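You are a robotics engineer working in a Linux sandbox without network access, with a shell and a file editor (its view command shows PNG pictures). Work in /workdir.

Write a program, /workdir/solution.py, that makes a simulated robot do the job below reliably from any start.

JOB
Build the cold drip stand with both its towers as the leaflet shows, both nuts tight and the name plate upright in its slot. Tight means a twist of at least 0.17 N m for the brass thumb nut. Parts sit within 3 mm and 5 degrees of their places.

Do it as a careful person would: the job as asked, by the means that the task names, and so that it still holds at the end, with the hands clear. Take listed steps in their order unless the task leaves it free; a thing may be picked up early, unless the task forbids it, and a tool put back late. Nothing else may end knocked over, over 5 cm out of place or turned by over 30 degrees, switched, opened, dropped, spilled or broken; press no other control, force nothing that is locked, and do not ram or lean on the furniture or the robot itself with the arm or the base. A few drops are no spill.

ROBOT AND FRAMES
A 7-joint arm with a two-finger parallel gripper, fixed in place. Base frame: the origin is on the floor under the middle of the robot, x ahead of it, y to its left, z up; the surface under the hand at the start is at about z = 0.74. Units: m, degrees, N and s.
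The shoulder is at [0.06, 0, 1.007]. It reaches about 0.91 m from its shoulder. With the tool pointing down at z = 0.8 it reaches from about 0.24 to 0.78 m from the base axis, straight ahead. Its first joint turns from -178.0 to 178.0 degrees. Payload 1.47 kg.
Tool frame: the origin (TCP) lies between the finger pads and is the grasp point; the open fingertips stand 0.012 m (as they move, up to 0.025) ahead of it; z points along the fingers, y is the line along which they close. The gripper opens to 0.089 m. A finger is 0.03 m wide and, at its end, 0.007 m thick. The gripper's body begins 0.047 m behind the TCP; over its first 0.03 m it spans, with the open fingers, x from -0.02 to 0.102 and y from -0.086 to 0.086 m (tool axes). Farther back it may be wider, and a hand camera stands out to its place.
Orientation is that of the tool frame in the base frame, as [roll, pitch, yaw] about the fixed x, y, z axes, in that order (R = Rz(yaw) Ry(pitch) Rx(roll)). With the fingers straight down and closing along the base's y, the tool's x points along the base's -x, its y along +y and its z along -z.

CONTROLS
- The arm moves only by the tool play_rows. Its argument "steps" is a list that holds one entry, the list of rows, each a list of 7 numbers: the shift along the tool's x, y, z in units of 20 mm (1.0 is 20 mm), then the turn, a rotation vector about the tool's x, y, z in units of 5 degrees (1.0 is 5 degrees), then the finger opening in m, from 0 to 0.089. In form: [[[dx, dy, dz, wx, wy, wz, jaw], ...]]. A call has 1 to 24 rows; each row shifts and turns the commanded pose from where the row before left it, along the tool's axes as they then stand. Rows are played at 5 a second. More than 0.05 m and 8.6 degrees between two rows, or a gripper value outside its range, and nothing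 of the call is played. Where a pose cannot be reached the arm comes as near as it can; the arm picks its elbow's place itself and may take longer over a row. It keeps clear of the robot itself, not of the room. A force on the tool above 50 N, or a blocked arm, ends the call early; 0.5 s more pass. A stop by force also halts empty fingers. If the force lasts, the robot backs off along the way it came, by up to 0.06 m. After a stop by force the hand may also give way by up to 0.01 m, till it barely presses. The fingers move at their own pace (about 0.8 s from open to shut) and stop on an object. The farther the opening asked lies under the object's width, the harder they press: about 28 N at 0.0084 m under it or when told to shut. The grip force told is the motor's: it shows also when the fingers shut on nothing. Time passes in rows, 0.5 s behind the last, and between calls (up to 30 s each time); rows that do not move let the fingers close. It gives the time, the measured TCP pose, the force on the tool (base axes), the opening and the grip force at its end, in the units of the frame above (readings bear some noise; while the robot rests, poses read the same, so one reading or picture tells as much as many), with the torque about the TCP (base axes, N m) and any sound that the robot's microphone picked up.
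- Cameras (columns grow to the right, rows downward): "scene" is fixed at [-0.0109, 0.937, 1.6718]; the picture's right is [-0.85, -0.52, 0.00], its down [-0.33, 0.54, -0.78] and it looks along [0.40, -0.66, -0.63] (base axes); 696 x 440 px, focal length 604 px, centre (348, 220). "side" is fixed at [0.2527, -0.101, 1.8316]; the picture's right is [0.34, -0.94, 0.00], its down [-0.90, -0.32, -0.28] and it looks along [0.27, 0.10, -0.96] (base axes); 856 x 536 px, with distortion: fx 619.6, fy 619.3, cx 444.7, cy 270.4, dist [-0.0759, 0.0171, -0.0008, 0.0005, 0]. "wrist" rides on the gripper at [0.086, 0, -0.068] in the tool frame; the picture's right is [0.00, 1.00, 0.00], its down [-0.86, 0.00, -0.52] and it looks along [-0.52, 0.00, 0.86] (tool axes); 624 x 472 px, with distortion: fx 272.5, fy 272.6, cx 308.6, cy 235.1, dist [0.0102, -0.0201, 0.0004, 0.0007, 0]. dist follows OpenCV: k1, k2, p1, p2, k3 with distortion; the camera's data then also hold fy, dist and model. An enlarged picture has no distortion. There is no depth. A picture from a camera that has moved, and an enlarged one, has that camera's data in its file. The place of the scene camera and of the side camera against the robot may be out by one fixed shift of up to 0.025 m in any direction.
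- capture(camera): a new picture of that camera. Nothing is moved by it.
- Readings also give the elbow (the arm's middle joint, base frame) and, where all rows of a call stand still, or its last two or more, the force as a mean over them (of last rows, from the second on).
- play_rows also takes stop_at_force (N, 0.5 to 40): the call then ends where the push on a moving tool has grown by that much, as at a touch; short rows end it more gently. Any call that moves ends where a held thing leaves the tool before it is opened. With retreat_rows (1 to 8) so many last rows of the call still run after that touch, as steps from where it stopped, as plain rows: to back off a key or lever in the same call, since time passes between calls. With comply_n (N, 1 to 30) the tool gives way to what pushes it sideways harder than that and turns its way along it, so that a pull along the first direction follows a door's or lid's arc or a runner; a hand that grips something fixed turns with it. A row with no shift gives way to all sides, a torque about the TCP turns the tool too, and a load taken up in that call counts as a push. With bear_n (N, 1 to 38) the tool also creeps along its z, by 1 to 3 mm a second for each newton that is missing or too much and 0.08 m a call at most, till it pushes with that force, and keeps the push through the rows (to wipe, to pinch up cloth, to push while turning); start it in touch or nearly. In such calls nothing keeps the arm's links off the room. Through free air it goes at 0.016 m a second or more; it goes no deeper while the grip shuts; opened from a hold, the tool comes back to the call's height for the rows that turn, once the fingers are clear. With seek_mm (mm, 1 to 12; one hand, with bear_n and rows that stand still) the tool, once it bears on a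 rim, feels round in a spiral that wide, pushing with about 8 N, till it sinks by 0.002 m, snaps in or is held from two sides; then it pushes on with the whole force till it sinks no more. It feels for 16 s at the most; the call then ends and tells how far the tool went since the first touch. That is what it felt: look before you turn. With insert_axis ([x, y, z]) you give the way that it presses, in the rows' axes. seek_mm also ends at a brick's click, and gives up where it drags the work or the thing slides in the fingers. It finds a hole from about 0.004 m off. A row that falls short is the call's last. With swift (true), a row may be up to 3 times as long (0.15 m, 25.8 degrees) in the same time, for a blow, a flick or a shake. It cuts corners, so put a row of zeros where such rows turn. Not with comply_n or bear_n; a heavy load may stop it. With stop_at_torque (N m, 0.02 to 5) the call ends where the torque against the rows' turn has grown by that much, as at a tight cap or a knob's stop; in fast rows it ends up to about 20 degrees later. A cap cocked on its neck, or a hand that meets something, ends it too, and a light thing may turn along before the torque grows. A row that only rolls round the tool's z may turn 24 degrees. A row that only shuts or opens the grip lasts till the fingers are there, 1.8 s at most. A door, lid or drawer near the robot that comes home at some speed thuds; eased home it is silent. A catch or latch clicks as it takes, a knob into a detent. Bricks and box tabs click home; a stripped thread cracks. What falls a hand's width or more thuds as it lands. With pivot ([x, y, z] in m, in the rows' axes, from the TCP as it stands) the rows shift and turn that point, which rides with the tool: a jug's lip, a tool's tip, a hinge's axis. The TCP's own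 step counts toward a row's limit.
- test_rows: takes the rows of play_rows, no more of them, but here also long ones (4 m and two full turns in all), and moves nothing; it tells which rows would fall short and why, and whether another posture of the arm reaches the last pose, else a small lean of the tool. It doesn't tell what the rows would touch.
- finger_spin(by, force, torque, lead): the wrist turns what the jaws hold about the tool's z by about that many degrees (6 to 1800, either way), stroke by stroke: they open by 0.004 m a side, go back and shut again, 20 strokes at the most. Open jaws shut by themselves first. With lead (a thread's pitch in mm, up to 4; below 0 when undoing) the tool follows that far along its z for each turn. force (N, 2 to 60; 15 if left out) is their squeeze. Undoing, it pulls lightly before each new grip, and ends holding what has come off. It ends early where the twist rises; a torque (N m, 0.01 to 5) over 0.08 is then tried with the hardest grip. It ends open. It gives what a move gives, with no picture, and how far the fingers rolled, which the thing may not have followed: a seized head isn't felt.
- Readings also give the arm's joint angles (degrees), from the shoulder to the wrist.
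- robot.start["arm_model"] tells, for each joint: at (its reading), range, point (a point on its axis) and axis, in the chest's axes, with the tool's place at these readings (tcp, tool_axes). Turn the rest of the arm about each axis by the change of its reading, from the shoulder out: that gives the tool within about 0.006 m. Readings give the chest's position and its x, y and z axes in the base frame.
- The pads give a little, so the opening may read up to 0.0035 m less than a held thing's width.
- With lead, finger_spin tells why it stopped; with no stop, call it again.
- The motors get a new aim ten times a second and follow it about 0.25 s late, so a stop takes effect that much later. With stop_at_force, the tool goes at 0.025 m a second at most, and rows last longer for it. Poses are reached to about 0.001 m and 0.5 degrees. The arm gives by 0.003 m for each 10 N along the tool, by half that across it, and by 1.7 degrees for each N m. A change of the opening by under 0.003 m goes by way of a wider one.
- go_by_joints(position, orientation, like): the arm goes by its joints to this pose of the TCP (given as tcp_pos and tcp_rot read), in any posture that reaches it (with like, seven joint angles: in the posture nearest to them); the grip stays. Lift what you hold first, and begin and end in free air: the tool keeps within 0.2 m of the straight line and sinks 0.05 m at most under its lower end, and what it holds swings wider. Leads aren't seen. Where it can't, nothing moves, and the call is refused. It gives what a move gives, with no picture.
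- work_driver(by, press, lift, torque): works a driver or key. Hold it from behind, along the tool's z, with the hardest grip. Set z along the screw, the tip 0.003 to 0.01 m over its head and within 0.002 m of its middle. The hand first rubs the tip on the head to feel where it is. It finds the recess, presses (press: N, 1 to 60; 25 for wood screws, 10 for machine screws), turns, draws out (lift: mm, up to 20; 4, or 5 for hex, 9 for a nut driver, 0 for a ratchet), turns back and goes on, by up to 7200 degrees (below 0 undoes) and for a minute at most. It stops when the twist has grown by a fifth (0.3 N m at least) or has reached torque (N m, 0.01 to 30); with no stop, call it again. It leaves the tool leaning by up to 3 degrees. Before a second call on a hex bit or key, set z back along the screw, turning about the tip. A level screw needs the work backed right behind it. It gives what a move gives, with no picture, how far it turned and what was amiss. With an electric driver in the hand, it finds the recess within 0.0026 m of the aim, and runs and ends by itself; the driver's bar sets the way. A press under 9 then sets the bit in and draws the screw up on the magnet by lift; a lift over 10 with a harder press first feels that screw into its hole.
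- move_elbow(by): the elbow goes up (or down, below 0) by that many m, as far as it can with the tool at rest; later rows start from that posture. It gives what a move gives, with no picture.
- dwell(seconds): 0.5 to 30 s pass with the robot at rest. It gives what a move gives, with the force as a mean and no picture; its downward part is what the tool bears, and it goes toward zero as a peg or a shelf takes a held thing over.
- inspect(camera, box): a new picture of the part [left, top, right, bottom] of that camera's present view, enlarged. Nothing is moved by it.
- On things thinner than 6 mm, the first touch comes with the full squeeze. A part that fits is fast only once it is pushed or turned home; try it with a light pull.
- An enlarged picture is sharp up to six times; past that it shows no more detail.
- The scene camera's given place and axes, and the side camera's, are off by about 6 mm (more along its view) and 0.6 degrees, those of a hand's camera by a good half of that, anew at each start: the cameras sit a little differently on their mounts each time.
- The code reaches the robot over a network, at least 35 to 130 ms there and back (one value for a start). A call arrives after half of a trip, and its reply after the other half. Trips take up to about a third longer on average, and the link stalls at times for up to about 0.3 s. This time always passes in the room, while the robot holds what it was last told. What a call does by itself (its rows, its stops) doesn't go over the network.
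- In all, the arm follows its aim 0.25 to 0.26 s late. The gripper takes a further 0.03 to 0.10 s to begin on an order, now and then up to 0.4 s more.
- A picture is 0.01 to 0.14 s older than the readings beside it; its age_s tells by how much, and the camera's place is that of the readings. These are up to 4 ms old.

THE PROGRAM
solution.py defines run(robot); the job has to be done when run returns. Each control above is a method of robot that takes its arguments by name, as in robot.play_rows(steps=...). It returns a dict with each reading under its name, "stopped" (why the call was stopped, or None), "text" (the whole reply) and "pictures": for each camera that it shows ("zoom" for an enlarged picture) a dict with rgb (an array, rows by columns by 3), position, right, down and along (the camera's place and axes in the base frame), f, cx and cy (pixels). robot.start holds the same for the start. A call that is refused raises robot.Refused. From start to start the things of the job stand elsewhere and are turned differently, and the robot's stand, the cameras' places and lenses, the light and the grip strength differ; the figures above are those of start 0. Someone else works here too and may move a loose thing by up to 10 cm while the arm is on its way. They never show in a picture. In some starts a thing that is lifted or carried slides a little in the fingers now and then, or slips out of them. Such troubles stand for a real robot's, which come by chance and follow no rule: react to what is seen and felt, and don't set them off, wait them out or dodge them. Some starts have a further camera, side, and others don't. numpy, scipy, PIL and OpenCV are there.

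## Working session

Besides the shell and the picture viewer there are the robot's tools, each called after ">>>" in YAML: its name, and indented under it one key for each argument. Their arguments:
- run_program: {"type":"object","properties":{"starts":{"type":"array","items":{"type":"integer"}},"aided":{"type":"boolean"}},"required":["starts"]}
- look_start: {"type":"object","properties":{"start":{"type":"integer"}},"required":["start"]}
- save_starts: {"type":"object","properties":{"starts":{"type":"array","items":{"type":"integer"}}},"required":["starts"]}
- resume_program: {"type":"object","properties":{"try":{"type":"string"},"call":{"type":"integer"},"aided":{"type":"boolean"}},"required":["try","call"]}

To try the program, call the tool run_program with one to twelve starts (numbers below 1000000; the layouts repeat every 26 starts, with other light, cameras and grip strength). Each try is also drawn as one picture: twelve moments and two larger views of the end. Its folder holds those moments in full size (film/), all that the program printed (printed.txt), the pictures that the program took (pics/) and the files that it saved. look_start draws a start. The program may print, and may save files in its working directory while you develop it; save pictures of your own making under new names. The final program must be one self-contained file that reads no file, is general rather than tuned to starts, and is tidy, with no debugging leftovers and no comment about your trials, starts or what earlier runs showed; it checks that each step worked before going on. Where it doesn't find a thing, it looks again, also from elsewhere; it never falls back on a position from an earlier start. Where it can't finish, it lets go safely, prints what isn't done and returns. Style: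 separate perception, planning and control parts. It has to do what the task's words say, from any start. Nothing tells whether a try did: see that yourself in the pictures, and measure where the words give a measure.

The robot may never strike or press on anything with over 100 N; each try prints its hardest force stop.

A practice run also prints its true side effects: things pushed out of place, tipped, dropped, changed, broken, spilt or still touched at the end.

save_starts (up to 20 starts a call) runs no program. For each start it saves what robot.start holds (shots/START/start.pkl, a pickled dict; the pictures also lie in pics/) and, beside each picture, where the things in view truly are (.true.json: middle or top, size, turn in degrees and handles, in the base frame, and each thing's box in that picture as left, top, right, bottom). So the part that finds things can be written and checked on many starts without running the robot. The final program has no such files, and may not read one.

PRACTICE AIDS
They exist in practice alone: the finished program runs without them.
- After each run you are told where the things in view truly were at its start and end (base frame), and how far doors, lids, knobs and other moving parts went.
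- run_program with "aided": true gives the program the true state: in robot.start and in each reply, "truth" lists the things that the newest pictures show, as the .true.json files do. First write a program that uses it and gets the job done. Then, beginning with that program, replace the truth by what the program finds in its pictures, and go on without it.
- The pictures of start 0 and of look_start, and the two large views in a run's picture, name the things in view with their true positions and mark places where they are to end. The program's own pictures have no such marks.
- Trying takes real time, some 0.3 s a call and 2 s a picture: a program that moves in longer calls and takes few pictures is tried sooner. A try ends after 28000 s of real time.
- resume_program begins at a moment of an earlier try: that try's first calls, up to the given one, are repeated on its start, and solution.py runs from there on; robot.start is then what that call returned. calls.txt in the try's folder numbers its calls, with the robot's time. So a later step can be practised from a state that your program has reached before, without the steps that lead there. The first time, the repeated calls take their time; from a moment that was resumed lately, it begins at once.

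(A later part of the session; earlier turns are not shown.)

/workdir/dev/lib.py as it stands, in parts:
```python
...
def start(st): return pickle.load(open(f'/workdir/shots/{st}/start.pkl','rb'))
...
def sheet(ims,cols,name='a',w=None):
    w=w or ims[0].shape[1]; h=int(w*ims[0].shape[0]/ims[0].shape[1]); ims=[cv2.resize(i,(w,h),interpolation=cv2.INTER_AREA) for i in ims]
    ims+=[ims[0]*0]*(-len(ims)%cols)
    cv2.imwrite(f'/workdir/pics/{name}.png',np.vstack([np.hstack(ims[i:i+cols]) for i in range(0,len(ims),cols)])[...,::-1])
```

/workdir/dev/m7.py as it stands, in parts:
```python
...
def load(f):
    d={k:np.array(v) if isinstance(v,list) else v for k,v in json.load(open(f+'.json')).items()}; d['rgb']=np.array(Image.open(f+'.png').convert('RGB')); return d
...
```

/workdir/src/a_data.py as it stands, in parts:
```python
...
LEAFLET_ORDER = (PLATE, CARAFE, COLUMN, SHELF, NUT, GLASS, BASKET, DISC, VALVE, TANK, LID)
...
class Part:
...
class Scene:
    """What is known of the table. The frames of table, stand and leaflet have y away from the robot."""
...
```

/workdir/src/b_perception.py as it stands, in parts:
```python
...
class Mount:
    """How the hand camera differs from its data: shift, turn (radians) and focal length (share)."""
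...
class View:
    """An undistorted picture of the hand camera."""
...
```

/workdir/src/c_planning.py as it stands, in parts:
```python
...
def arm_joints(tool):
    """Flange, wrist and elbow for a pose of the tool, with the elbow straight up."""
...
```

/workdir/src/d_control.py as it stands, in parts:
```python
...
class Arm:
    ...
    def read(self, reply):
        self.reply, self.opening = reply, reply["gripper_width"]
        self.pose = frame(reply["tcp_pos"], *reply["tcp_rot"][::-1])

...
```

>>> run_program:
  starts: [0,1,2]

```text
start 0: the program ran to its end; ended at 794 s after 291 calls; force stops 0; side effects: drip spreader0 is still touched; picture: runs/013_start0/film.png
truly, at the start (base frame, m): amber carafe middle [0.526, 0.249, 0.777], turned 93.0 degrees; wooden column middle [0.36, 0.401, 0.788], turned -54.0 degrees; clear brew glass middle [0.472, 0.342, 0.774], turned -94.0 degrees; steel filter basket middle [0.646, 0.209, 0.762], turned 23.0 degrees; white spreader disc middle [0.67, 0.357, 0.748], turned 82.0 degrees; black drip valve middle [0.49, 0.459, 0.754], turned -98.0 degrees; blue water tank middle [0.286, 0.305, 0.769], turned -129.0 degrees; wooden tank lid middle [0.677, 0.452, 0.752], turned 40.0 degrees; amber carafe middle [0.72, -0.318, 0.777], turned -60.0 degrees; wooden column middle [0.614, 0.102, 0.788], turned 71.0 degrees; clear brew glass middle [0.522, -0.197, 0.774], turned -138.0 degrees; steel filter basket middle [0.37, -0.404, 0.762], turned -166.0 degrees; white spreader disc middle [0.536, -0.292, 0.748], turned -97.0 degrees; black drip valve middle [0.413, -0.2, 0.754], turned -94.0 degrees; blue water tank middle [0.576, -0.436, 0.769], turned -118.0 degrees; wooden tank lid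 middle [0.403, -0.294, 0.752], turned -18.0 degrees
truly, at the end (base frame, m): amber carafe middle [0.517, 0.062, 0.801], turned -114.0 degrees; wooden column middle [0.517, -0.088, 0.812], turned -86.0 degrees; clear brew glass middle [0.517, -0.023, 0.886], turned -124.0 degrees; steel filter basket middle [0.519, 0.062, 0.906], turned 6.0 degrees; white spreader disc middle [0.39, 0.021, 1.093], turned 148.0 degrees; black drip valve middle [0.49, 0.459, 0.754], turned -98.0 degrees; blue water tank middle [0.286, 0.305, 0.769], turned -129.0 degrees; wooden tank lid middle [0.677, 0.452, 0.752], turned 40.0 degrees; amber carafe middle [0.517, -0.022, 0.801], turned 56.0 degrees; wooden column middle [0.517, 0.129, 0.812], turned 66.0 degrees; clear brew glass middle [0.518, 0.063, 0.886], turned -168.0 degrees; steel filter basket middle [0.517, -0.024, 0.906], turned -103.0 degrees; white spreader disc middle [0.536, -0.292, 0.748], turned -97.0 degrees; black drip valve middle [0.413, -0.2, 0.754], turned -94.0 degrees; blue water tank middle [0.576, -0.436, 0.769], turned -118.0 degrees; wooden tank lid middle [0.403, -0.294, 0.752], turned -18.0 degrees
l changed by as much as was aske 
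    short 8.5 True [-1.7 -0.9]
   rise        t783 n3 [517.2  60.6 986.5] err [-0.4 -0.1 -0.1] F [-0.6, -0.5, 0.0] w 12.7/28 J3 -6 J7 98  
   shot 66
    hold still 0.63 [-1.2  0.   0. ] slid 0.78 [-2.  1.  5.]
   insert      t784 n2 [516.4  58.4 973.6] err [ 1.4  0.  -0.1] F [-0.1, 0.7, 0.1] w 12.7/28 J3 -7 J7 93  
   feel_toward t786 n4 [514.8  58.6 963.4] err [-0.2  0.2  7.2] F [-0.5, -0.4, -0.3] w 12.7/28 J3 -7 J7 93 stopped in row 4: the force on the tool changed by as much as was aske 
    short 7.2 True [0.2 2.1]
   rise        t787 n3 [514.2  57.8 988.2] err [-0.6 -0.8  0.5] F [0.1, 0.1, -0.2] w 12.7/28 J3 -7 J7 94  
   shot 67
    hold still 0.76 [-0.2  0.   0. ] slid 0.76 [-0.5  0.5  0. ]
   insert      t788 n2 [519.4  58.8 973.2] err [ 0.4  0.6 -0.5] F [0.1, 0.6, -0.1] w 12.7/28 J3 -7 J7 93  
   feel_toward t790 n4 [519.6  57.7 963.1] err [ 0.6 -0.5  6.9] F [0.6, 0.0, -0.6] w 12.7/27 J3 -7 J7 93 stopped in row 4: the force on the tool changed by as much as was aske 
    short 6.9 True [-0.5 -2.9]
   rise        t791 n3 [518.9  57.3 988.3] err [-0.7 -0.4  0.6] F [-0.4, -1.0, -0.4] w 12.7/28 J3 -7 J7 94  
Looking again: the spreader disc doesn't go into its place.
Stopped: the spreader disc doesn't go into its place.
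   travel      t794 n14 [ 389.6   20.8 1120.1] err [ 0.3 -0.3  0.1] F [0.3, -0.7, -0.4] w 12.7/28 J3 -11 J7 6  
Not done: spreader disc, spreader disc, drip valve, drip valve, water tank, water tank, tank lid, tank lid

start 1: the program ran to its end; ended at 338 s after 152 calls; force stops 0; side effects: drip column0 is still touched; picture: runs/013_start1/film.png
truly, at the start (base frame, m): amber carafe middle [0.471, 0.584, 0.777], turned -70.0 degrees; wooden column middle [0.37, 0.368, 0.788], turned -58.0 degrees; clear brew glass middle [0.481, 0.264, 0.774], turned -56.0 degrees; steel filter basket middle [0.287, 0.362, 0.762], turned 163.0 degrees; white spreader disc middle [0.558, 0.422, 0.748], turned 23.0 degrees; black drip valve middle [0.455, 0.36, 0.754], turned -171.0 degrees; blue water tank middle [0.695, 0.494, 0.769], turned -5.0 degrees; wooden tank lid middle [0.636, 0.247, 0.752], turned 86.0 degrees; amber carafe middle [0.718, -0.217, 0.777], turned 133.0 degrees; wooden column middle [0.395, -0.042, 0.788], turned -50.0 degrees; clear brew glass middle [0.64, -0.326, 0.774], turned -97.0 degrees; steel filter basket middle [0.587, -0.147, 0.762], turned 33.0 degrees; white spreader disc middle [0.307, -0.264, 0.748], turned -59.0 degrees; black drip valve middle [0.289, -0.097, 0.754], turned 160.0 degrees; blue water tank middle [0.472, -0.42, 0.769], turned -92.0 degrees; wooden tank lid middle [0.563, -0.254, 0.752], turned 176.0 degrees
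truly, at the end (base frame, m): amber carafe middle [0.517, 0.027, 0.801], turned -34.0 degrees; wooden column middle [0.385, 0.039, 1.07], turned 164.0 degrees; clear brew glass middle [0.481, 0.264, 0.774], turned -56.0 degrees; steel filter basket middle [0.287, 0.362, 0.762], turned 163.0 degrees; white spreader disc middle [0.558, 0.422, 0.748], turned 23.0 degrees; black drip valve middle [0.455, 0.36, 0.754], turned -171.0 degrees; blue water tank middle [0.695, 0.494, 0.769], turned -5.0 degrees; wooden tank lid middle [0.665, 0.263, 0.752], turned 85.0 degrees; amber carafe middle [0.517, 0.113, 0.801], turned -59.0 degrees; wooden column middle [0.395, -0.042, 0.788], turned -50.0 degrees; clear brew glass middle [0.64, -0.326, 0.774], turned -97.0 degrees; steel filter basket middle [0.587, -0.147, 0.762], turned 33.0 degrees; white spreader disc middle [0.307, -0.264, 0.748], turned -59.0 degrees; black drip valve middle [0.289, -0.097, 0.754], turned 160.0 degrees; blue water tank middle [0.472, -0.42, 0.769], turned -92.0 degrees; wooden tank lid middle [0.563, -0.254, 0.752], turned 176.0 degrees
8.8 1007.5] err [0.5 0.9 0.8] F [-0.8, 0.1, -0.7] w 25.8/28 J3 1 J7 -71  
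   shot 39
    hold still 0.62 [-0.4  0.   0. ] slid 0.65 [-4.   4.5  2.5]
   insert      t326 n2 [519.9 177.3 992.4] err [ 0.9  0.4 -0.3] F [-0.3, 0.1, 0.3] w 25.8/28 J3 1 J7 -71  
   feel_toward t328 n24 [519.1 177.9 967.5] err [ 0.   1.  94.8] F [-0.7, -0.1, 0.1] w 25.8/28 J3 1 J7 -72 stopped in row 7: the force on the tool changed by as much as was aske 
    short 105.8 True [-1.3  1.9]
   rise        t330 n4 [ 519.1  176.9 1007.3] err [ 0.  -1.   0.6] F [0.1, 1.0, -0.2] w 25.8/28 J3 1 J7 -71  
   shot 40
    hold still 0.60 [-0.2  0.   0. ] slid 0.66 [-1.   2.   2.5]
   insert      t332 n2 [514.2 178.2 993.4] err [-0.8  1.1  0.7] F [0.1, -1.0, -0.5] w 25.8/28 J3 1 J7 -71  
   feel_toward t334 n24 [515.4 177.6 966.9] err [ 0.4  0.4 89.9] F [0.2, 0.5, -0.5] w 25.8/28 J3 1 J7 -71 stopped in row 8: the force on the tool changed by as much as was aske 
    short 105.2 True [-0.8 -1.1]
   rise        t335 n4 [ 514.8  177.2 1007.1] err [-0.6 -0.4  0.4] F [0.7, -0.8, 0.6] w 25.8/28 J3 1 J7 -71  
Looking again: the column doesn't go into its place.
Stopped: the column doesn't go into its place.
   travel      t338 n12 [ 386.7   39.  1120.4] err [-1.1  0.7  0.4] F [-0.2, -1.0, 0.3] w 25.8/28 J3 1 J7 -1  
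Not done: column, column, shelf, thumb nut, thumb nut, brew glass, brew glass, filter basket, filter basket, spreader disc, spreader disc, drip valve, drip valve, water tank, water tank, tank lid, tank lid

start 2: the program ran to its end; ended at 340 s after 160 calls; force stops 0; side effects: none; picture: runs/013_start2/film.png
truly, at the start (base frame, m): amber carafe middle [0.159, 0.426, 0.777], turned 153.0 degrees; wooden column middle [0.353, 0.772, 0.788], turned 90.0 degrees; clear brew glass middle [0.276, 0.824, 0.774], turned -16.0 degrees; steel filter basket middle [0.108, 0.538, 0.762], turned 20.0 degrees; white spreader disc middle [0.019, 0.634, 0.748], turned -92.0 degrees; black drip valve middle [0.231, 0.569, 0.754], turned -1.0 degrees; blue water tank middle [0.101, 0.703, 0.769], turned 100.0 degrees; wooden tank lid middle [0.376, 0.59, 0.752], turned -123.0 degrees; amber carafe middle [0.61, 0.335, 0.777], turned 0.0 degrees; wooden column middle [0.456, 0.181, 0.788], turned -55.0 degrees; clear brew glass middle [0.376, 0.255, 0.774], turned -146.0 degrees; steel filter basket middle [0.74, 0.04, 0.762], turned -21.0 degrees; white spreader disc middle [0.508, 0.005, 0.748], turned -74.0 degrees; black drip valve middle [0.631, 0.105, 0.754], turned 20.0 degrees; blue water tank middle [0.48, 0.101, 0.769], turned -141.0 degrees; wooden tank lid middle [0.783, 0.288, 0.752], turned 34.0 degrees
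truly, at the end (base frame, m): amber carafe middle [0.357, 0.445, 0.801], turned 131.0 degrees; wooden column middle [0.463, 0.339, 0.812], turned -7.0 degrees; clear brew glass middle [0.276, 0.824, 0.774], turned -16.0 degrees; steel filter basket middle [0.108, 0.538, 0.762], turned 20.0 degrees; white spreader disc middle [0.019, 0.634, 0.748], turned -92.0 degrees; black drip valve middle [0.231, 0.569, 0.754], turned -1.0 degrees; blue water tank middle [0.101, 0.703, 0.769], turned 100.0 degrees; wooden tank lid middle [0.188, 0.653, 0.752], turned -107.0 degrees; amber carafe middle [0.416, 0.385, 0.801], turned -156.0 degrees; wooden column middle [0.311, 0.491, 0.812], turned -23.0 degrees; clear brew glass middle [0.376, 0.255, 0.774], turned -146.0 degrees; steel filter basket middle [0.74, 0.04, 0.762], turned -21.0 degrees; white spreader disc middle [0.508, 0.005, 0.748], turned -74.0 degrees; black drip valve middle [0.631, 0.105, 0.754], turned 20.0 degrees; blue water tank middle [0.48, 0.101, 0.769], turned -141.0 degrees; wooden tank lid middle [0.783, 0.288, 0.752], turned 34.0 degrees
7 415.5 933.8] err [ 0.   0.  -0.1] F [-0.4, -1.5, 0.2] w 58.2/0 J3 -63 J7 80  
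   rise        t312 n5 [386.3 415.  983.5] err [-0.4 -0.5 -0.3] F [0.2, 0.6, -0.2] w 58.2/0 J3 -65 J7 82  
   set_jaw     t313 n1 [386.3 415.  983.5] err [-0.2 -0.3 -0.2] F [-0.2, 0.1, 0.2] w 89.1/0 J3 -65 J7 82  
   travel      t318 n19 [  39.7  553.6 1082.3] err [0.4 0.3 0.7] F [0.2, -0.1, -0.1] w 89.1/0 J3 -33 J7 -2  
   shot 33
   travel      t322 n15 [ 210.5  355.5 1082. ] err [-2.8 -0.8  0.4] F [0.1, -0.1, 0.0] w 89.1/0 J3 -33 J7 21  
   shot 34
   travel      t325 n12 [ 383.3  182.7 1082.1] err [-1.1  0.6  0.5] F [-1.0, 0.9, -0.6] w 89.1/0 J3 -39 J7 31  
   shot 35
   travel      t328 n13 [ 578.     9.  1083.2] err [-0.2 -1.6  1.6] F [0.6, 0.0, -0.3] w 89.1/0 J3 -73 J7 26  
   shot 36
   travel      t331 n11 [ 740.3  175.5 1075.3] err [ 0.7  2.2 -1.7] F [-0.6, -0.1, 0.5] w 89.1/0 J3 -113 J7 20  
   shot 37
   travel      t335 n12 [ 571.7  358.4 1082. ] err [-0.1 -1.9  0.4] F [0.7, -0.1, 0.4] w 89.1/0 J3 -100 J7 24  
   shot 38
   travel      t337 n12 [ 498.7  452.7 1081.8] err [109.6 -91.6   0.2] F [0.2, -1.1, 0.0] w 89.1/0 J3 -93 J7 27  
Stopped: the arm didn't get where it was going (None).
   travel      t340 n14 [ 284.4  242.9 1119.7] err [ 0.9  0.2 -0.3] F [-1.2, 0.3, -0.6] w 89.1/0 J3 -44 J7 39  
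Not done: shelf, thumb nut, thumb nut, brew glass, brew glass, filter basket, filter basket, spreader disc, spreader disc, drip valve, drip valve, water tank, water tank, tank lid, tank lid
```

```bash
cd /workdir; grep -v '^$' runs/013_start0/printed.txt | grep -E '^==|stand|stock|locate|hold|seat|short|spin|twists|move aside|Look' | cut -c1-220
```

```text
stand [517.07  20.05] -89.92428805646388 mount [  0.14   1.23 -10.4   -3.07  -1.5   -4.55  -0.7 ]
stock 20 of 20 [('spreader disc', [669.0, 357.0]), ('spreader disc', [535.0, -292.0]), ('column', [360.0, 402.0]), ('column', [614.0, 103.0]), ('tank lid', [677.0, 452.0]), ('thumb nut', [662.0, -55.0]), ('filter basket'
== step 0 name plate t 56.4 cpu 43
    locate name plate [425.9 275.1] shift 1.5 score 0.94 colour 1.0
    hold still 0.72 [-0.4  0.   0. ] slid 0.95 [-2.5  1.5 -2.5]
    short 5.7 True [-0.3  0.4]
    hold still 0.94 [0. 0. 0.] slid 0.94 [0. 0. 0.]
    short 5.6 True [-0.8  0.3]
    hold still 0.97 [0. 0. 0.] slid 0.97 [0. 0. 0.]
    short 0.4 True [ 2.3 -0.4]
    seat name plate [-1.  -0.5  2.6] tilt 0.3 score 0.99
== step 1 carafe t 115.0 cpu 48
    locate carafe [526.6 248.2] shift 0.6 score 0.70 colour 0.6
    hold still 0.61 [-0.6  0.   0. ] slid 0.70 [ 0.5 -1.   0. ]
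    short -0.2 True [ 0.6 -0.1]
    seat carafe [0.6 0.6 0.7] tilt 0.1 score 0.78
== step 2 carafe t 141.8 cpu 52
  move aside carafe [ 720. -319.] Grasp(yaw=np.float64(-25.774074928695626), lean=10, width=0.056, bite=0.048)
    locate carafe [ 719.7 -317.9] shift 1.3 score 0.71 colour 0.6
    locate carafe [ 661.4 -303.5] shift 0.3 score 0.73 colour 1.2
    hold still 0.48 [-0.4  0.   0. ] slid 0.60 [ 0.5 -1.   0. ]
    short 0.1 True [0.4 0.1]
    seat carafe [-0.6  0.3  0.7] tilt 0.1 score 0.68
== step 3 column t 186.0 cpu 57
    locate column [614. 102.] shift 0.7 score 0.85 colour 0.5
    hold still 0.72 [-0.4  0.   0. ] slid 0.72 [-0.5  0.   0. ]
    short -0.1 True [-0.2  0.3]
    seat column [-0.4  0.1  1.5] tilt 0.4 score 0.68
== step 4 column t 208.9 cpu 59
    locate column [359.7 400.8] shift 1.0 score 0.92 colour 1.3
    hold still 0.75 [-0.2  0.   0. ] slid 0.70 [0. 0. 0.]
    short -0.4 True [0.3 0.8]
    seat column [-0.4 -0.   1.2] tilt 0.1 score 0.69
== step 5 shelf t 237.9 cpu 61
    locate shelf [384.7   7.6] shift 0.2 score 0.94 colour 0.2
    hold still 0.87 [0.4 0.  0. ] slid 0.87 [0.5 0.  0. ]
    short 0.4 True [0.4 0.1]
    seat shelf [-1.1 -0.   0.7] tilt 0.1 score 0.82
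== step 6 thumb nut t 256.8 cpu 64
    locate thumb nut [655.9 -58.7] shift 7.0 score 0.10 colour 4.3
Looking again: the thumb nut isn't where it was.
stock 14 of 14 [('spreader disc', [670.0, 357.0]), ('spreader disc', [535.0, -292.0]), ('tank lid', [677.0, 452.0]), ('filter basket', [369.0, -405.0]), ('filter basket', [647.0, 209.0]), ('drip valve', [413.0, -201.0]),
    locate thumb nut [680.2   2.8] shift 0.3 score 0.89 colour 1.1
    hold still 0.85 [-0.2  0.   0. ] slid 0.88 [0.  0.  2.5]
    short -0.1 True [-0.2 -0. ]
    spin 1130.0 [0.5167, 0.1281, 0.9022] [179.8, 0.5, -139.7] None 384.9
    spin 1031.0 [0.5162, 0.1287, 0.8991] [-179.5, 0.4, -47.5] the twist at the wrist rose to the torque asked for 459.9
    twists [0.11, 0.15, 0.21, 0.25, 0.3]
    seat thumb nut [-0.4  0.3  0.7] tilt 0.2 score 0.89
== step 7 thumb nut t 471.0 cpu 77
    locate thumb nut [ 284.4 -150.4] shift 0.6 score 0.92 colour 3.5
    hold still 0.88 [-0.6  0.   0. ] slid 0.90 [-1.5  1.5  2.5]
    short 6.8 True [0.2 0.8]
    hold still 0.85 [0.2 0.  0. ] slid 0.86 [ 1.5 -1.   2.5]
    short -0.1 True [-0.1 -0.4]
    spin 1150.0 [0.5167, -0.0879, 0.9008] [179.9, 0.3, -160.1] None 555.8
    spin 1044.0 [0.517, -0.0879, 0.897] [-179.8, 0.0, -77.3] the twist at the wrist rose to the torque asked for 639.4
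    twists [0.03, 0.08, 0.03, 0.17, 0.25, 0.28]
    seat thumb nut [-0.5  0.4  1. ] tilt 0.5 score 0.81
== step 8 brew glass t 651.4 cpu 79
    locate brew glass [ 522.  -196.7] shift 1.0 score 0.73 colour 0.7
    hold still 0.61 [-1.  0.  0.] slid 0.64 [-0.5 -0.5  0. ]
    short -0.0 True [ 1.  -0.2]
    seat brew glass [0.5 0.8 0.8] tilt 0.4 score 0.75
== step 9 brew glass t 674.3 cpu 83
    locate brew glass [471.8 342.7] shift 1.7 score 0.71 colour 1.5
    hold still 0.64 [0.2 0.  0. ] slid 0.67 [ 0.5 -0.5  0. ]
    short 18.7 True [ 0.3 -0.9]
    hold still 0.62 [0. 0. 0.] slid 0.65 [ 0.5 -0.5  0. ]
    short 0.0 True [0.5 0.8]
    seat brew glass [ 0.5 -0.9  0.5] tilt 0.5 score 0.78
== step 10 filter basket t 705.6 cpu 91
    locate filter basket [646.3 209.3] shift 0.8 score 0.92 colour 0.5
    hold still 0.71 [-0.2  0.   0. ] slid 0.80 [ 1. -2.  0.]
    short 0.0 True [-0.4 -1.7]
    seat filter basket [1.3 1.5 1.5] tilt 0.2 score 0.94
== step 11 filter basket t 725.4 cpu 93
    locate filter basket [ 370.  -403.3] shift 1.7 score 0.79 colour 0.5
    hold still 0.73 [0. 0. 0.] slid 0.82 [ 1.  -1.5  0. ]
    short 0.0 True [-0.1 -0.2]
    seat filter basket [0.8 0.3 1.5] tilt 0.2 score 0.95
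== step 12 spreader disc t 749.2 cpu 94
    locate spreader disc [670.  356.5] shift 0.6 score 0.85 colour 0.4
    hold still 0.63 [1. 0. 0.] slid 0.70 [-2.   1.   2.5]
    short 8.9 True [-0.4  0.2]
    hold still 0.56 [0. 0. 0.] slid 0.68 [-4.5  3.5 -5. ]
    short 6.9 True [ 0.4 -0.4]
    hold still 0.52 [-0.4  0.   0. ] slid 0.66 [-3.5  1.5 -7.5]
    short 6.3 True [ 2.3 -0.5]
    hold still 0.56 [-1.2  0.   0. ] slid 0.70 [-3.   1.  -7.5]
    short 8.5 True [-1.7 -0.9]
    hold still 0.63 [-1.2  0.   0. ] slid 0.78 [-2.  1.  5.]
    short 7.2 True [0.2 2.1]
    hold still 0.76 [-0.2  0.   0. ] slid 0.76 [-0.5  0.5  0. ]
    short 6.9 True [-0.5 -2.9]
Looking again: the spreader disc doesn't go into its place.
```

```bash
cd /workdir; grep -v '^$' runs/013_start1/printed.txt | grep -E '^==|stand|locate|hold|seat|short|spin|twists|move aside|Look' | cut -c1-220; echo;  grep -v '^$' runs/013_start2/printed.txt | sed -n '/== step 5/,$p' | cut -c1-220 | head -40;  grep -v '^$' runs/013_start2/printed.txt | grep -o 'J3 [-0-9]*' | tr '\n' ' ' | sed 's/J3 //g'
```

```text
stand [517.09  70.43] -89.9730285210902 mount [-1.65  2.93  0.81 -3.6   4.84  6.77 -2.25]
== step 0 name plate t 55.4 cpu 41
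  move aside tank lid [635. 248.] Grasp(yaw=np.float64(38.31262817108991), lean=0, width=0.016, bite=0.01)
    locate tank lid [643.5 253.3] shift 9.6 score 0.03 colour 3.9
Looking again: the tank lid isn't where it was.
  move aside tank lid [584. 244.] Grasp(yaw=np.float64(114.95696195680993), lean=0, width=0.016, bite=0.01)
    locate tank lid [584.3 242.4] shift 1.4 score 0.68 colour 0.6
    locate name plate [633.2  91.5] shift 1.8 score 0.98 colour 0.9
    hold still 0.85 [1.2 0.  0. ] slid 0.90 [ 2. -1.  0.]
    short 8.7 True [ 0.6 -0.1]
    hold still 0.92 [0.2 0.  0. ] slid 0.93 [ 1. -1.  0.]
    short 8.5 True [0.5 0. ]
    hold still 0.92 [0. 0. 0.] slid 0.94 [-0.5  1.   0. ]
    short 8.7 True [ 1.8 -0.3]
    hold still 0.94 [0. 0. 0.] slid 0.94 [-0.5  0.5  0. ]
    short 1.9 True [-1.1 -0.3]
    seat name plate [-0.1  0.2  2.7] tilt 0.7 score 0.99
== step 1 carafe t 200.6 cpu 77
    locate carafe [ 717.4 -217.8] shift 1.5 score 0.64 colour 0.8
    hold still 0.57 [-0.8  0.   0. ] slid 0.60 [-0.5 -0.5  0. ]
    short -0.1 True [ 0.6 -0.1]
    seat carafe [0.3 0.5 0.2] tilt 0.2 score 0.77
== step 2 carafe t 230.9 cpu 81
  move aside carafe [470. 583.] Grasp(yaw=np.float64(54.90595357034971), lean=10, width=0.056, bite=0.048)
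    locate carafe [470.1 583. ] shift 0.5 score 0.73 colour 1.0
    locate carafe [445.1 559.7] shift 0.4 score 0.76 colour 1.5
    hold still 0.15 [-0.4  0.   0. ] slid 0.54 [0.5 6.  0. ]
    short 0.8 True [0.7 0.4]
    seat carafe [0.6 0.4 0.5] tilt 0.3 score 0.68
== step 3 column t 279.6 cpu 86
    locate column [370.6 367.4] shift 0.8 score 0.92 colour 0.9
    hold still 0.73 [0.2 0.  0. ] slid 0.70 [1.  0.  2.5]
    short 41.9 True [ 0.7 -0. ]
    hold still 0.53 [0.2 0.  0. ] slid 0.68 [-3.5  4.   0. ]
    short 74.5 True [ 1.  -0.7]
    hold still 0.51 [0.4 0.  0. ] slid 0.67 [ 3.5 -4.  -2.5]
    short 105.9 True [ 1.4 -0.1]
    hold still 0.66 [0.6 0.  0. ] slid 0.69 [-5.   6.   2.5]
    short 42.6 True [-1.4  0.3]
    hold still 0.62 [-0.4  0.   0. ] slid 0.65 [-4.   4.5  2.5]
    short 105.8 True [-1.3  1.9]
    hold still 0.60 [-0.2  0.   0. ] slid 0.66 [-1.   2.   2.5]
    short 105.2 True [-0.8 -1.1]
Looking again: the column doesn't go into its place.

== step 5 shelf t 295.8 cpu 72
   travel      t300 n15 [293.  202.9 792. ] err [ 0.  -0.3  0. ] F [0.1, 0.0, -0.3] w 74.4/0 J3 -67 J7 104  
   shot 32
    locate shelf [292.  204.6] shift 1.7 score 0.93 colour 0.9
   pick        t301 n2 [291.9 204.7 778.7] err [-0.1  0.1 -0.5] F [0.4, 0.1, -0.5] w 74.4/0 J3 -70 J7 103  
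   feel_toward t303 n3 [291.4 204.4 765.1] err [-0.6 -0.2  0.9] F [0.3, 0.4, -0.2] w 74.4/0 J3 -77 J7 99  
   set_jaw     t304 n1 [291.9 204.3 765.1] err [ 0.  -0.2  0.7] F [0.2, -0.3, -0.3] w 57.8/28 J3 -77 J7 99  
   rise        t305 n3 [291.4 204.6 792.8] err [-0.5  0.1  0.5] F [0.0, -0.2, -0.7] w 57.8/28 J3 -66 J7 105  
   travel      t309 n16 [386.7 415.5 933.9] err [ 0.1  0.5 -0.2] F [0.2, -0.5, -0.4] w 46.4/0 J3 -63 J7 80 stopped in row 16: the held thing left the tool; the commanded pose is 
Looking again: the shelf slipped out of the fingers.
   set_jaw     t310 n1 [386.7 415.5 933.8] err [ 0.   0.  -0.1] F [-0.4, -1.5, 0.2] w 58.2/0 J3 -63 J7 80  
   rise        t312 n5 [386.3 415.  983.5] err [-0.4 -0.5 -0.3] F [0.2, 0.6, -0.2] w 58.2/0 J3 -65 J7 82  
   set_jaw     t313 n1 [386.3 415.  983.5] err [-0.2 -0.3 -0.2] F [-0.2, 0.1, 0.2] w 89.1/0 J3 -65 J7 82  
   travel      t318 n19 [  39.7  553.6 1082.3] err [0.4 0.3 0.7] F [0.2, -0.1, -0.1] w 89.1/0 J3 -33 J7 -2  
   shot 33
   travel      t322 n15 [ 210.5  355.5 1082. ] err [-2.8 -0.8  0.4] F [0.1, -0.1, 0.0] w 89.1/0 J3 -33 J7 21  
   shot 34
   travel      t325 n12 [ 383.3  182.7 1082.1] err [-1.1  0.6  0.5] F [-1.0, 0.9, -0.6] w 89.1/0 J3 -39 J7 31  
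   shot 35
   travel      t328 n13 [ 578.     9.  1083.2] err [-0.2 -1.6  1.6] F [0.6, 0.0, -0.3] w 89.1/0 J3 -73 J7 26  
   shot 36
   travel      t331 n11 [ 740.3  175.5 1075.3] err [ 0.7  2.2 -1.7] F [-0.6, -0.1, 0.5] w 89.1/0 J3 -113 J7 20  
   shot 37
   travel      t335 n12 [ 571.7  358.4 1082. ] err [-0.1 -1.9  0.4] F [0.7, -0.1, 0.4] w 89.1/0 J3 -100 J7 24  
   shot 38
   travel      t337 n12 [ 498.7  452.7 1081.8] err [109.6 -91.6   0.2] F [0.2, -1.1, 0.0] w 89.1/0 J3 -93 J7 27  
Stopped: the arm didn't get where it was going (None).
   travel      t340 n14 [ 284.4  242.9 1119.7] err [ 0.9  0.2 -0.3] F [-1.2, 0.3, -0.6] w 89.1/0 J3 -44 J7 39  
Not done: shelf, thumb nut, thumb nut, brew glass, brew glass, filter basket, filter basket, spreader disc, spreader disc, drip valve, drip valve, water tank, water tank, tank lid, tank lid
-36 -10 7 -8 -21 -45 -38 -35 -25 -18 -18 -47 -35 -21 -21 -21 -20 -20 -20 -18 -17 -17 -17 -33 -33 -33 -32 -32 -32 -33 -31 -31 -32 -28 -27 -26 -26 -29 -59 -58 -56 -56 -60 -62 -60 -53 -53 -60 -57 -56 -54 -53 -58 -51 -50 -50 -50 -51 -34 -26 -25 -25 -25 -24 -24 -24 -24 -32 -32 -32 -32 -31 -18 -18 -18 -17 -16 -19 -18 -18 -18 -17 -17 -17 -36 -35 -33 -33 -35 -33 -28 -28 -36 -32 -32 -31 -31 -33 -69 -68 -61 -59 -59 -62 -67 -70 -77 -77 -66 -63 -63 -65 -65 -33 -33 -39 -73 -113 -100 -93 -44 
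```

```bash
cd /workdir; cat >> dev/lib.py <<'E'
def shots(run):
    out=[]
    with open(f'/workdir/runs/{run}/shots.pk','rb') as f:
        while True:
            try: s=pickle.load(f)
            except EOFError: break
            s['rgb']=cv2.imdecode(s['png'],1)[...,::-1].copy(); out.append(s)
    return out
def vw(s,mount=None): return View(s,s['tool'],s['width'],mount or Mount(s['mount']))
KINDS={k.name:k for k in LEAFLET_ORDER}
def state(run,n):
    d=pickle.load(open(f'/workdir/runs/{run}/state_{n}.pkl','rb'))
    return Scene(d['table'], d['size'], d['stand'], d['leaflet'], [Part(KINDS[n], p) for n, p in d['loose']], [(KINDS[n], q) for n, q in d['built']])
E
ls -la --time-style=full-iso runs/013_start0 | head -40; head -5 runs/013_start0/calls.txt; ls -la --time-style=full-iso runs/013_start0/pics | awk '{print $7,$9}' | grep png | awk 'NR%6==0'
python3 - <<'E'
exec(open('/workdir/dev/lib.py').read())
S=shots('013_start2'); S0=shots('013_start0')
sheet([S[32]['rgb'],S[34]['rgb'],S[35]['rgb'],S0[12]['rgb'],S0[62]['rgb'],S0[63]['rgb']],3,'a',600)
E
```

```text
total 24708
drwxr-xr-x  4 agent agent     4096 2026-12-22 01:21:21.932143106 +0000 .
drwxr-xr-x 19 agent agent     4096 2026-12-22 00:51:51.920058402 +0000 ..
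-rw-r--r--  1 agent agent     6133 1970-01-01 00:00:00.000000000 +0000 calls.txt
drwxr-xr-x  2 agent agent     4096 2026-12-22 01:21:21.880143103 +0000 film
-rw-r--r--  1 agent agent  1476733 1970-01-01 00:00:00.000000000 +0000 film.png
drwxr-xr-x  2 agent agent     4096 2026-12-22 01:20:09.862005781 +0000 pics
-rw-r--r--  1 agent agent    33204 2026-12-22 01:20:26.316140444 +0000 printed.txt
-rw-r--r--  1 agent agent 23589838 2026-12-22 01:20:09.896139658 +0000 shots.pk
-rw-r--r--  1 agent agent    62954 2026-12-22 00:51:51.475172816 +0000 solution.py
-rw-r--r--  1 agent agent     5538 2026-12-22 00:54:26.287118409 +0000 state_0.pkl
-rw-r--r--  1 agent agent     5391 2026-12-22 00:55:47.630628563 +0000 state_1.pkl
-rw-r--r--  1 agent agent     4024 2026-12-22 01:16:42.587514567 +0000 state_10.pkl
-rw-r--r--  1 agent agent     3864 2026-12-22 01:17:34.683211257 +0000 state_11.pkl
-rw-r--r--  1 agent agent     3711 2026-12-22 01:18:34.625211285 +0000 state_12.pkl
-rw-r--r--  1 agent agent     5246 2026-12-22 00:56:44.476854073 +0000 state_2.pkl
-rw-r--r--  1 agent agent     5104 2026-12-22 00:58:07.386056855 +0000 state_3.pkl
-rw-r--r--  1 agent agent     4957 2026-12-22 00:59:00.726085113 +0000 state_4.pkl
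-rw-r--r--  1 agent agent     4808 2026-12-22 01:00:04.103886658 +0000 state_5.pkl
-rw-r--r--  1 agent agent     4652 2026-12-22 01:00:46.531650191 +0000 state_6.pkl
-rw-r--r--  1 agent agent     4496 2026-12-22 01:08:10.681752858 +0000 state_7.pkl
-rw-r--r--  1 agent agent     4340 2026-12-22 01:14:34.455991451 +0000 state_8.pkl
-rw-r--r--  1 agent agent     4181 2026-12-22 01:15:15.707221547 +0000 state_9.pkl
1 1.0 s play_rows
2 6.4 s play_rows
3 10.4 s play_rows
4 10.4 s inspect
5 14.0 s play_rows
00:00:00.000000000 010_zoom.png
00:00:00.000000000 027_zoom.png
00:00:00.000000000 052_zoom.png
00:00:00.000000000 091_zoom.png
00:00:00.000000000 122_zoom.png
00:00:00.000000000 153_zoom.png
00:00:00.000000000 171_zoom.png
00:00:00.000000000 205_zoom.png
00:00:00.000000000 248_zoom.png
00:00:00.000000000 274_zoom.png
00:00:00.000000000 303_zoom.png
```

View /workdir/pics/a.png

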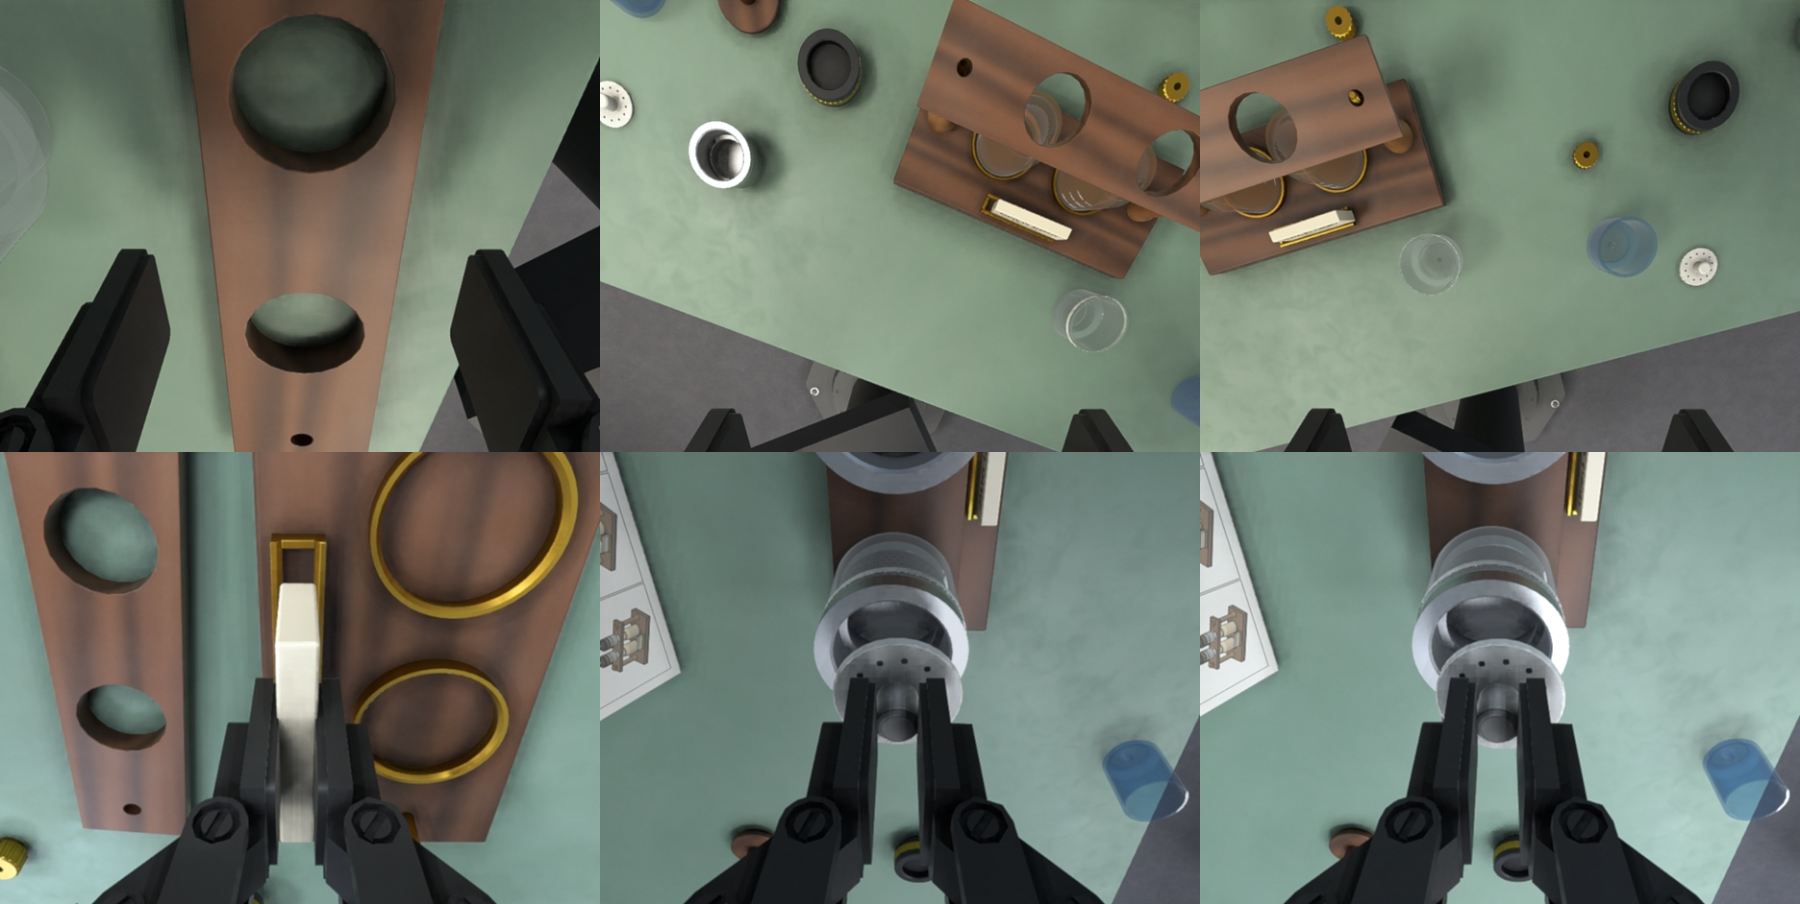

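```bash
cd /workdir; python3 - <<'E'
exec(open('/workdir/dev/lib.py').read())
for st in range(26):
    s=start(st); print(st,s['tcp_pos'],s['tcp_rot'],s['joint angles'],s['elbow'])
for n in range(6):
    d=pickle.load(open(f'runs/013_start2/state_{n}.pkl','rb')); r=d['reply']; print(r['tcp_pos'],r['joint angles'],r['elbow'],arm_joints(d['tool'])[2])
print(start(2)['arm_model'])
E
head -30 runs/013_start2/printed.txt | cut -c1-200
```

```text
0 [0.3634, -0.3625, 1.0309] [180.0, 0.0, -179.9] [-48.7, -1.2, -1.4, 107.7, 0.0, 73.4, 129.9] [0.0895, -0.0383, 1.3015]
1 [0.476, -0.1855, 1.0215] [-180.0, 0.0, -179.9] [-25.7, -4.4, 1.6, 112.8, 0.1, 71.6, 155.8] [0.0901, -0.0126, 1.3037]
2 [0.3824, 0.0853, 1.0678] [180.0, 0.0, -180.0] [64.2, -37.2, -35.5, 126.0, -20.6, 86.1, -143.8] [0.0234, -0.1409, 1.2631]
3 [0.376, 0.109, 1.0837] [180.0, 0.0, -180.0] [66.8, -35.8, -33.8, 123.2, -19.0, 87.8, -141.0] [0.0353, -0.1362, 1.2713]
4 [0.021, 0.3606, 1.0923] [-180.0, 0.0, -180.0] [96.1, -22.2, 0.1, 118.3, 0.1, 83.9, -83.8] [0.0662, -0.0645, 1.3008]
5 [0.3029, 0.4392, 1.0325] [-180.0, 0.0, 180.0] [60.0, 4.5, 1.2, 100.9, -0.1, 74.7, -118.9] [0.0976, 0.0651, 1.2965]
6 [0.2323, 0.3278, 0.9927] [180.0, 0.1, -180.0] [61.5, -20.2, 0.8, 132.9, 0.2, 67.3, -117.9] [0.0349, -0.046, 1.2981]
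7 [0.0669, 0.4677, 1.0908] [-180.0, 0.0, -180.0] [86.1, -2.0, 3.0, 98.8, 0.1, 83.1, -90.9] [0.06, 0.0458, 1.3034]
8 [0.4651, 0.2624, 1.0057] [180.0, 0.0, -180.0] [25.8, 1.2, 7.2, 109.2, -0.2, 69.7, -147.0] [0.11, 0.0292, 1.3006]
9 [0.1761, -0.4855, 1.0585] [180.0, 0.0, -180.0] [-76.0, 3.9, -0.5, 97.3, 0.0, 78.8, 103.4] [0.0756, -0.0712, 1.2976]
10 [0.4163, 0.3348, 1.0271] [-180.0, 0.0, -180.0] [41.5, 1.9, 1.8, 104.8, -0.1, 73.3, -136.7] [0.1065, 0.0431, 1.2962]
11 [0.4575, 0.1505, 1.0044] [180.0, 0.0, -180.0] [98.6, -29.7, -65.6, 119.9, -27.8, 75.2, -136.1] [0.1241, -0.1152, 1.2713]
12 [0.2297, 0.2972, 1.0345] [180.0, 0.0, -180.0] [60.4, -26.7, -0.1, 131.3, 0.0, 75.5, -119.7] [0.0184, -0.073, 1.2918]
13 [0.4118, 0.0672, 1.0692] [180.0, 0.0, 180.0] [83.8, -45.1, -49.2, 120.7, -32.5, 92.1, -136.8] [0.079, -0.1873, 1.2386]
14 [0.4328, 0.089, 1.0048] [-180.0, 0.0, -180.0] [88.3, -42.1, -58.2, 126.5, -35.2, 80.9, -135.4] [0.1, -0.1774, 1.2414]
15 [0.4564, 0.0239, 1.0378] [180.0, 0.0, 180.0] [83.8, -42.4, -59.2, 119.2, -35.5, 86.7, -144.9] [0.0836, -0.18, 1.2419]
16 [0.2675, 0.3574, 1.0447] [-180.0, 0.0, 180.0] [60.2, -12.8, -0.3, 117.6, -0.1, 75.2, -120.1] [0.0541, -0.0109, 1.3038]
17 [0.4021, -0.2292, 1.0636] [180.0, 0.0, 180.0] [-40.9, -13.2, 6.3, 114.8, 1.5, 78.3, 144.9] [0.0492, 0.0158, 1.3029]
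18 [0.1619, -0.4016, 1.012] [-179.9, 0.0, -179.9] [-74.9, -12.2, -0.8, 122.4, -0.2, 69.6, 104.3] [0.0555, 0.0075, 1.3022]
19 [0.4125, 0.3167, 1.0399] [-180.0, 0.0, -180.0] [41.7, -1.1, 0.3, 106.2, 0.0, 74.9, -138.0] [0.0956, 0.0316, 1.3006]
20 [0.4506, 0.1061, 0.996] [180.0, 0.0, -180.0] [95.0, -40.1, -63.7, 123.9, -36.0, 79.1, -134.2] [0.126, -0.1679, 1.247]
21 [0.3115, 0.3134, 1.0414] [-180.0, 0.0, -180.0] [50.1, -15.0, 1.0, 120.3, 0.3, 74.7, -129.0] [0.0427, -0.0186, 1.3055]
22 [0.4787, 0.1086, 0.9892] [180.0, 0.0, -180.0] [97.0, -30.9, -70.1, 120.2, -30.3, 73.8, -140.9] [0.1241, -0.127, 1.2676]
23 [0.3931, 0.3345, 1.0086] [-180.0, 0.0, -180.0] [43.7, -0.9, 1.4, 111.1, 0.0, 69.8, -134.9] [0.0926, 0.0342, 1.3022]
24 [0.3748, 0.0553, 1.0922] [-180.0, 0.0, -180.0] [67.4, -42.9, -37.2, 123.2, -24.4, 93.0, -143.0] [0.0253, -0.1678, 1.2504]
25 [0.4551, 0.0841, 0.9897] [180.0, 0.0, -180.0] [92.9, -41.6, -64.5, 124.6, -37.6, 79.1, -136.2] [0.1171, -0.1742, 1.2407]
[0.386, 0.4165, 0.9412] [71.5, 13.2, -21.3, 105.8, 5.3, 61.9, -93.8] [0.1147, 0.1032, 1.2813] [0.13 0.09 1.28]
[0.3502, 0.374, 0.8354] [110.7, 22.6, -59.5, 124.9, 23.1, 46.1, 81.7] [0.0527, 0.1417, 1.2681] [0.13 0.09 1.28]
[0.3559, 0.4455, 0.8782] [106.4, 30.0, -57.5, 107.9, 29.6, 58.8, 81.1] [0.0557, 0.1775, 1.2462] [0.14 0.12 1.27]
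[0.4173, 0.3853, 0.8802] [69.5, 17.3, -24.1, 111.6, 8.5, 52.8, -93.6] [0.1252, 0.1157, 1.2724] [0.15 0.1  1.27]
[0.3114, 0.4895, 0.9014] [77.3, 19.2, -17.1, 104.4, 9.1, 57.0, -78.9] [0.1084, 0.1364, 1.2686] [0.13 0.13 1.27]
[0.4638, 0.3379, 0.8997] [93.8, 27.5, -61.5, 108.6, 27.8, 60.8, 65.7] [0.0952, 0.1573, 1.2569] [0.16 0.08 1.28]
{'at': [64.24, -37.22, -35.47, 125.98, -20.57, 86.05, -143.83], 'range': [[-175.0, 175.0], [-116.0, 118.0], [-175.0, 175.0], [-3.0, 181.0], [-175.0, 175.0], [-95.0, 178.0], [-175.0, 175.0]], 'point': [[0.06, 0.0, 0.0], [0.06, 0.0, 0.0], [-0.017, -0.1596, 0.2333], [0.0252, -0.1422, 0.2592], [0.3212, 0.0404, 0.3078], [0.3212, 0.0404, 0.3078], [0.3825, 0.0853, 0.2108]], 'axis': [[0.0, 0.0, 1.0], [-0.9006, 0.4346, 0.0], [-0.2628, -0.5447, 0.7964], [-0.5327, 0.7701, 0.3509], [0.8054, 0.5887, -0.0693], [-0.5901, 0.8073, 0.0004], [-0.0006, 0.0001, -1.0]], 'slides': [False, False, False, False, False, False, False], 'tcp': [0.3824, 0.0853, 0.061], 'tool_axes': [[-1.0, 0.0001, 0.0006], [0.0001, 1.0, 0.0001], [-0.0006, 0.0001, -1.0]]}
   set_jaw     t1 n1 [ 382.4   85.3 1067.8] err [0. 0. 0.] F [-0.2, -0.2, -0.6] w 88.7/0 J3 -36 J7 -144  
   travel      t6 n24 [ 242.7  449.9 1082. ] err [0.9 0.4 2. ] F [-0.4, 0.5, 0.0] w 88.7/0 J3 -10 J7 -57  
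   travel      t9 n11 [  38.4  552.5 1083.2] err [-0.9 -0.8  1.6] F [-0.6, 0.3, 0.5] w 88.7/0 J3 7 J7 0  
   shot 0
   travel      t13 n13 [ 212.9  356.7 1080.3] err [-0.4  0.4 -1.3] F [-0.4, -0.2, 0.5] w 88.7/0 J3 -8 J7 4  
   shot 1
   travel      t16 n14 [ 383.9  181.6 1080.7] err [-0.5 -0.5 -0.9] F [0.3, 0.0, -0.4] w 88.7/0 J3 -21 J7 14  
   shot 2
   travel      t20 n15 [ 579.1    9.7 1080.7] err [ 0.9 -0.9 -0.9] F [0.3, 0.1, 0.0] w 88.7/0 J3 -45 J7 4  
   shot 3
   travel      t24 n13 [ 739.9  173.9 1076.6] err [ 0.3  0.6 -0.4] F [0.3, 0.2, 0.0] w 88.7/0 J3 -38 J7 -11  
   shot 4
   travel      t28 n14 [ 573.4  360.6 1081.4] err [ 1.6  0.3 -0.2] F [0.4, -0.1, -0.8] w 88.7/0 J3 -35 J7 -7  
   shot 5
   travel      t31 n12 [ 387.8  544.9 1080.6] err [-1.3  0.6 -1. ] F [0.2, -0.3, 0.3] w 88.7/0 J3 -25 J7 -5  
   shot 6
   travel      t34 n14 [ 198.9  693.4 1072.8] err [ 0.   0.  -0.8] F [-0.6, 0.4, -0.4] w 88.7/0 J3 -18 J7 -5  
   shot 7
   set_jaw     t45 n1 [ 199.1  693.4 1072.8] err [ 0.1 -0.  -0.3] F [0.3, 0.3, -0.8] w 88.7/0 J3 -18 J7 -5  
   travel      t50 n17 [386.7 416.  940.9] err [0.5 0.3 0.9] F [0.5, 0.5, 0.0] w 88.7/0 J3 -47 J7 80  
   shot 8
   travel      t53 n13 [386.7 415.6 940. ] err [ 0.5 -0.1  0. ] F [0.0, -0.6, -0.9] w 88.7/0 J3 -35 J7 -7  
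   shot 9
   travel      t56 n13 [386.  416.5 941.2] err [-0.2  0.8  1.2] F [0.2, 0.3, -0.2] w 88.7/0 J3 -21 J7 -94  
   shot 10
stand [386.51 415.13] -44.98817348674201 mount [-3.25  2.58  2.99  0.35 -3.52  1.62 -3.5 ]
stock 20 of 20 [('filter basket', [739.0, 40.0]), ('spreader disc', [506.0, 4.0]), ('column', [456.0, 181.0]), ('filter basket', [108.0, 538.0]), ('spreader disc', [18.0, 634.0]), ('thumb nut', [539.0
== step 0 name plate t 56.5 cpu 43
  move aside tank lid [375. 589.] Grasp(yaw=np.float64(106.86563618239087), lean=0, width=0.016, bite=0.01)
   travel      t90 n12 [376.3 590.  804.6] err [1.1 0.5 0.6] F [0.2, -0.1, -1.1] w 32.6/0 J3 -21 J7 -54  
```

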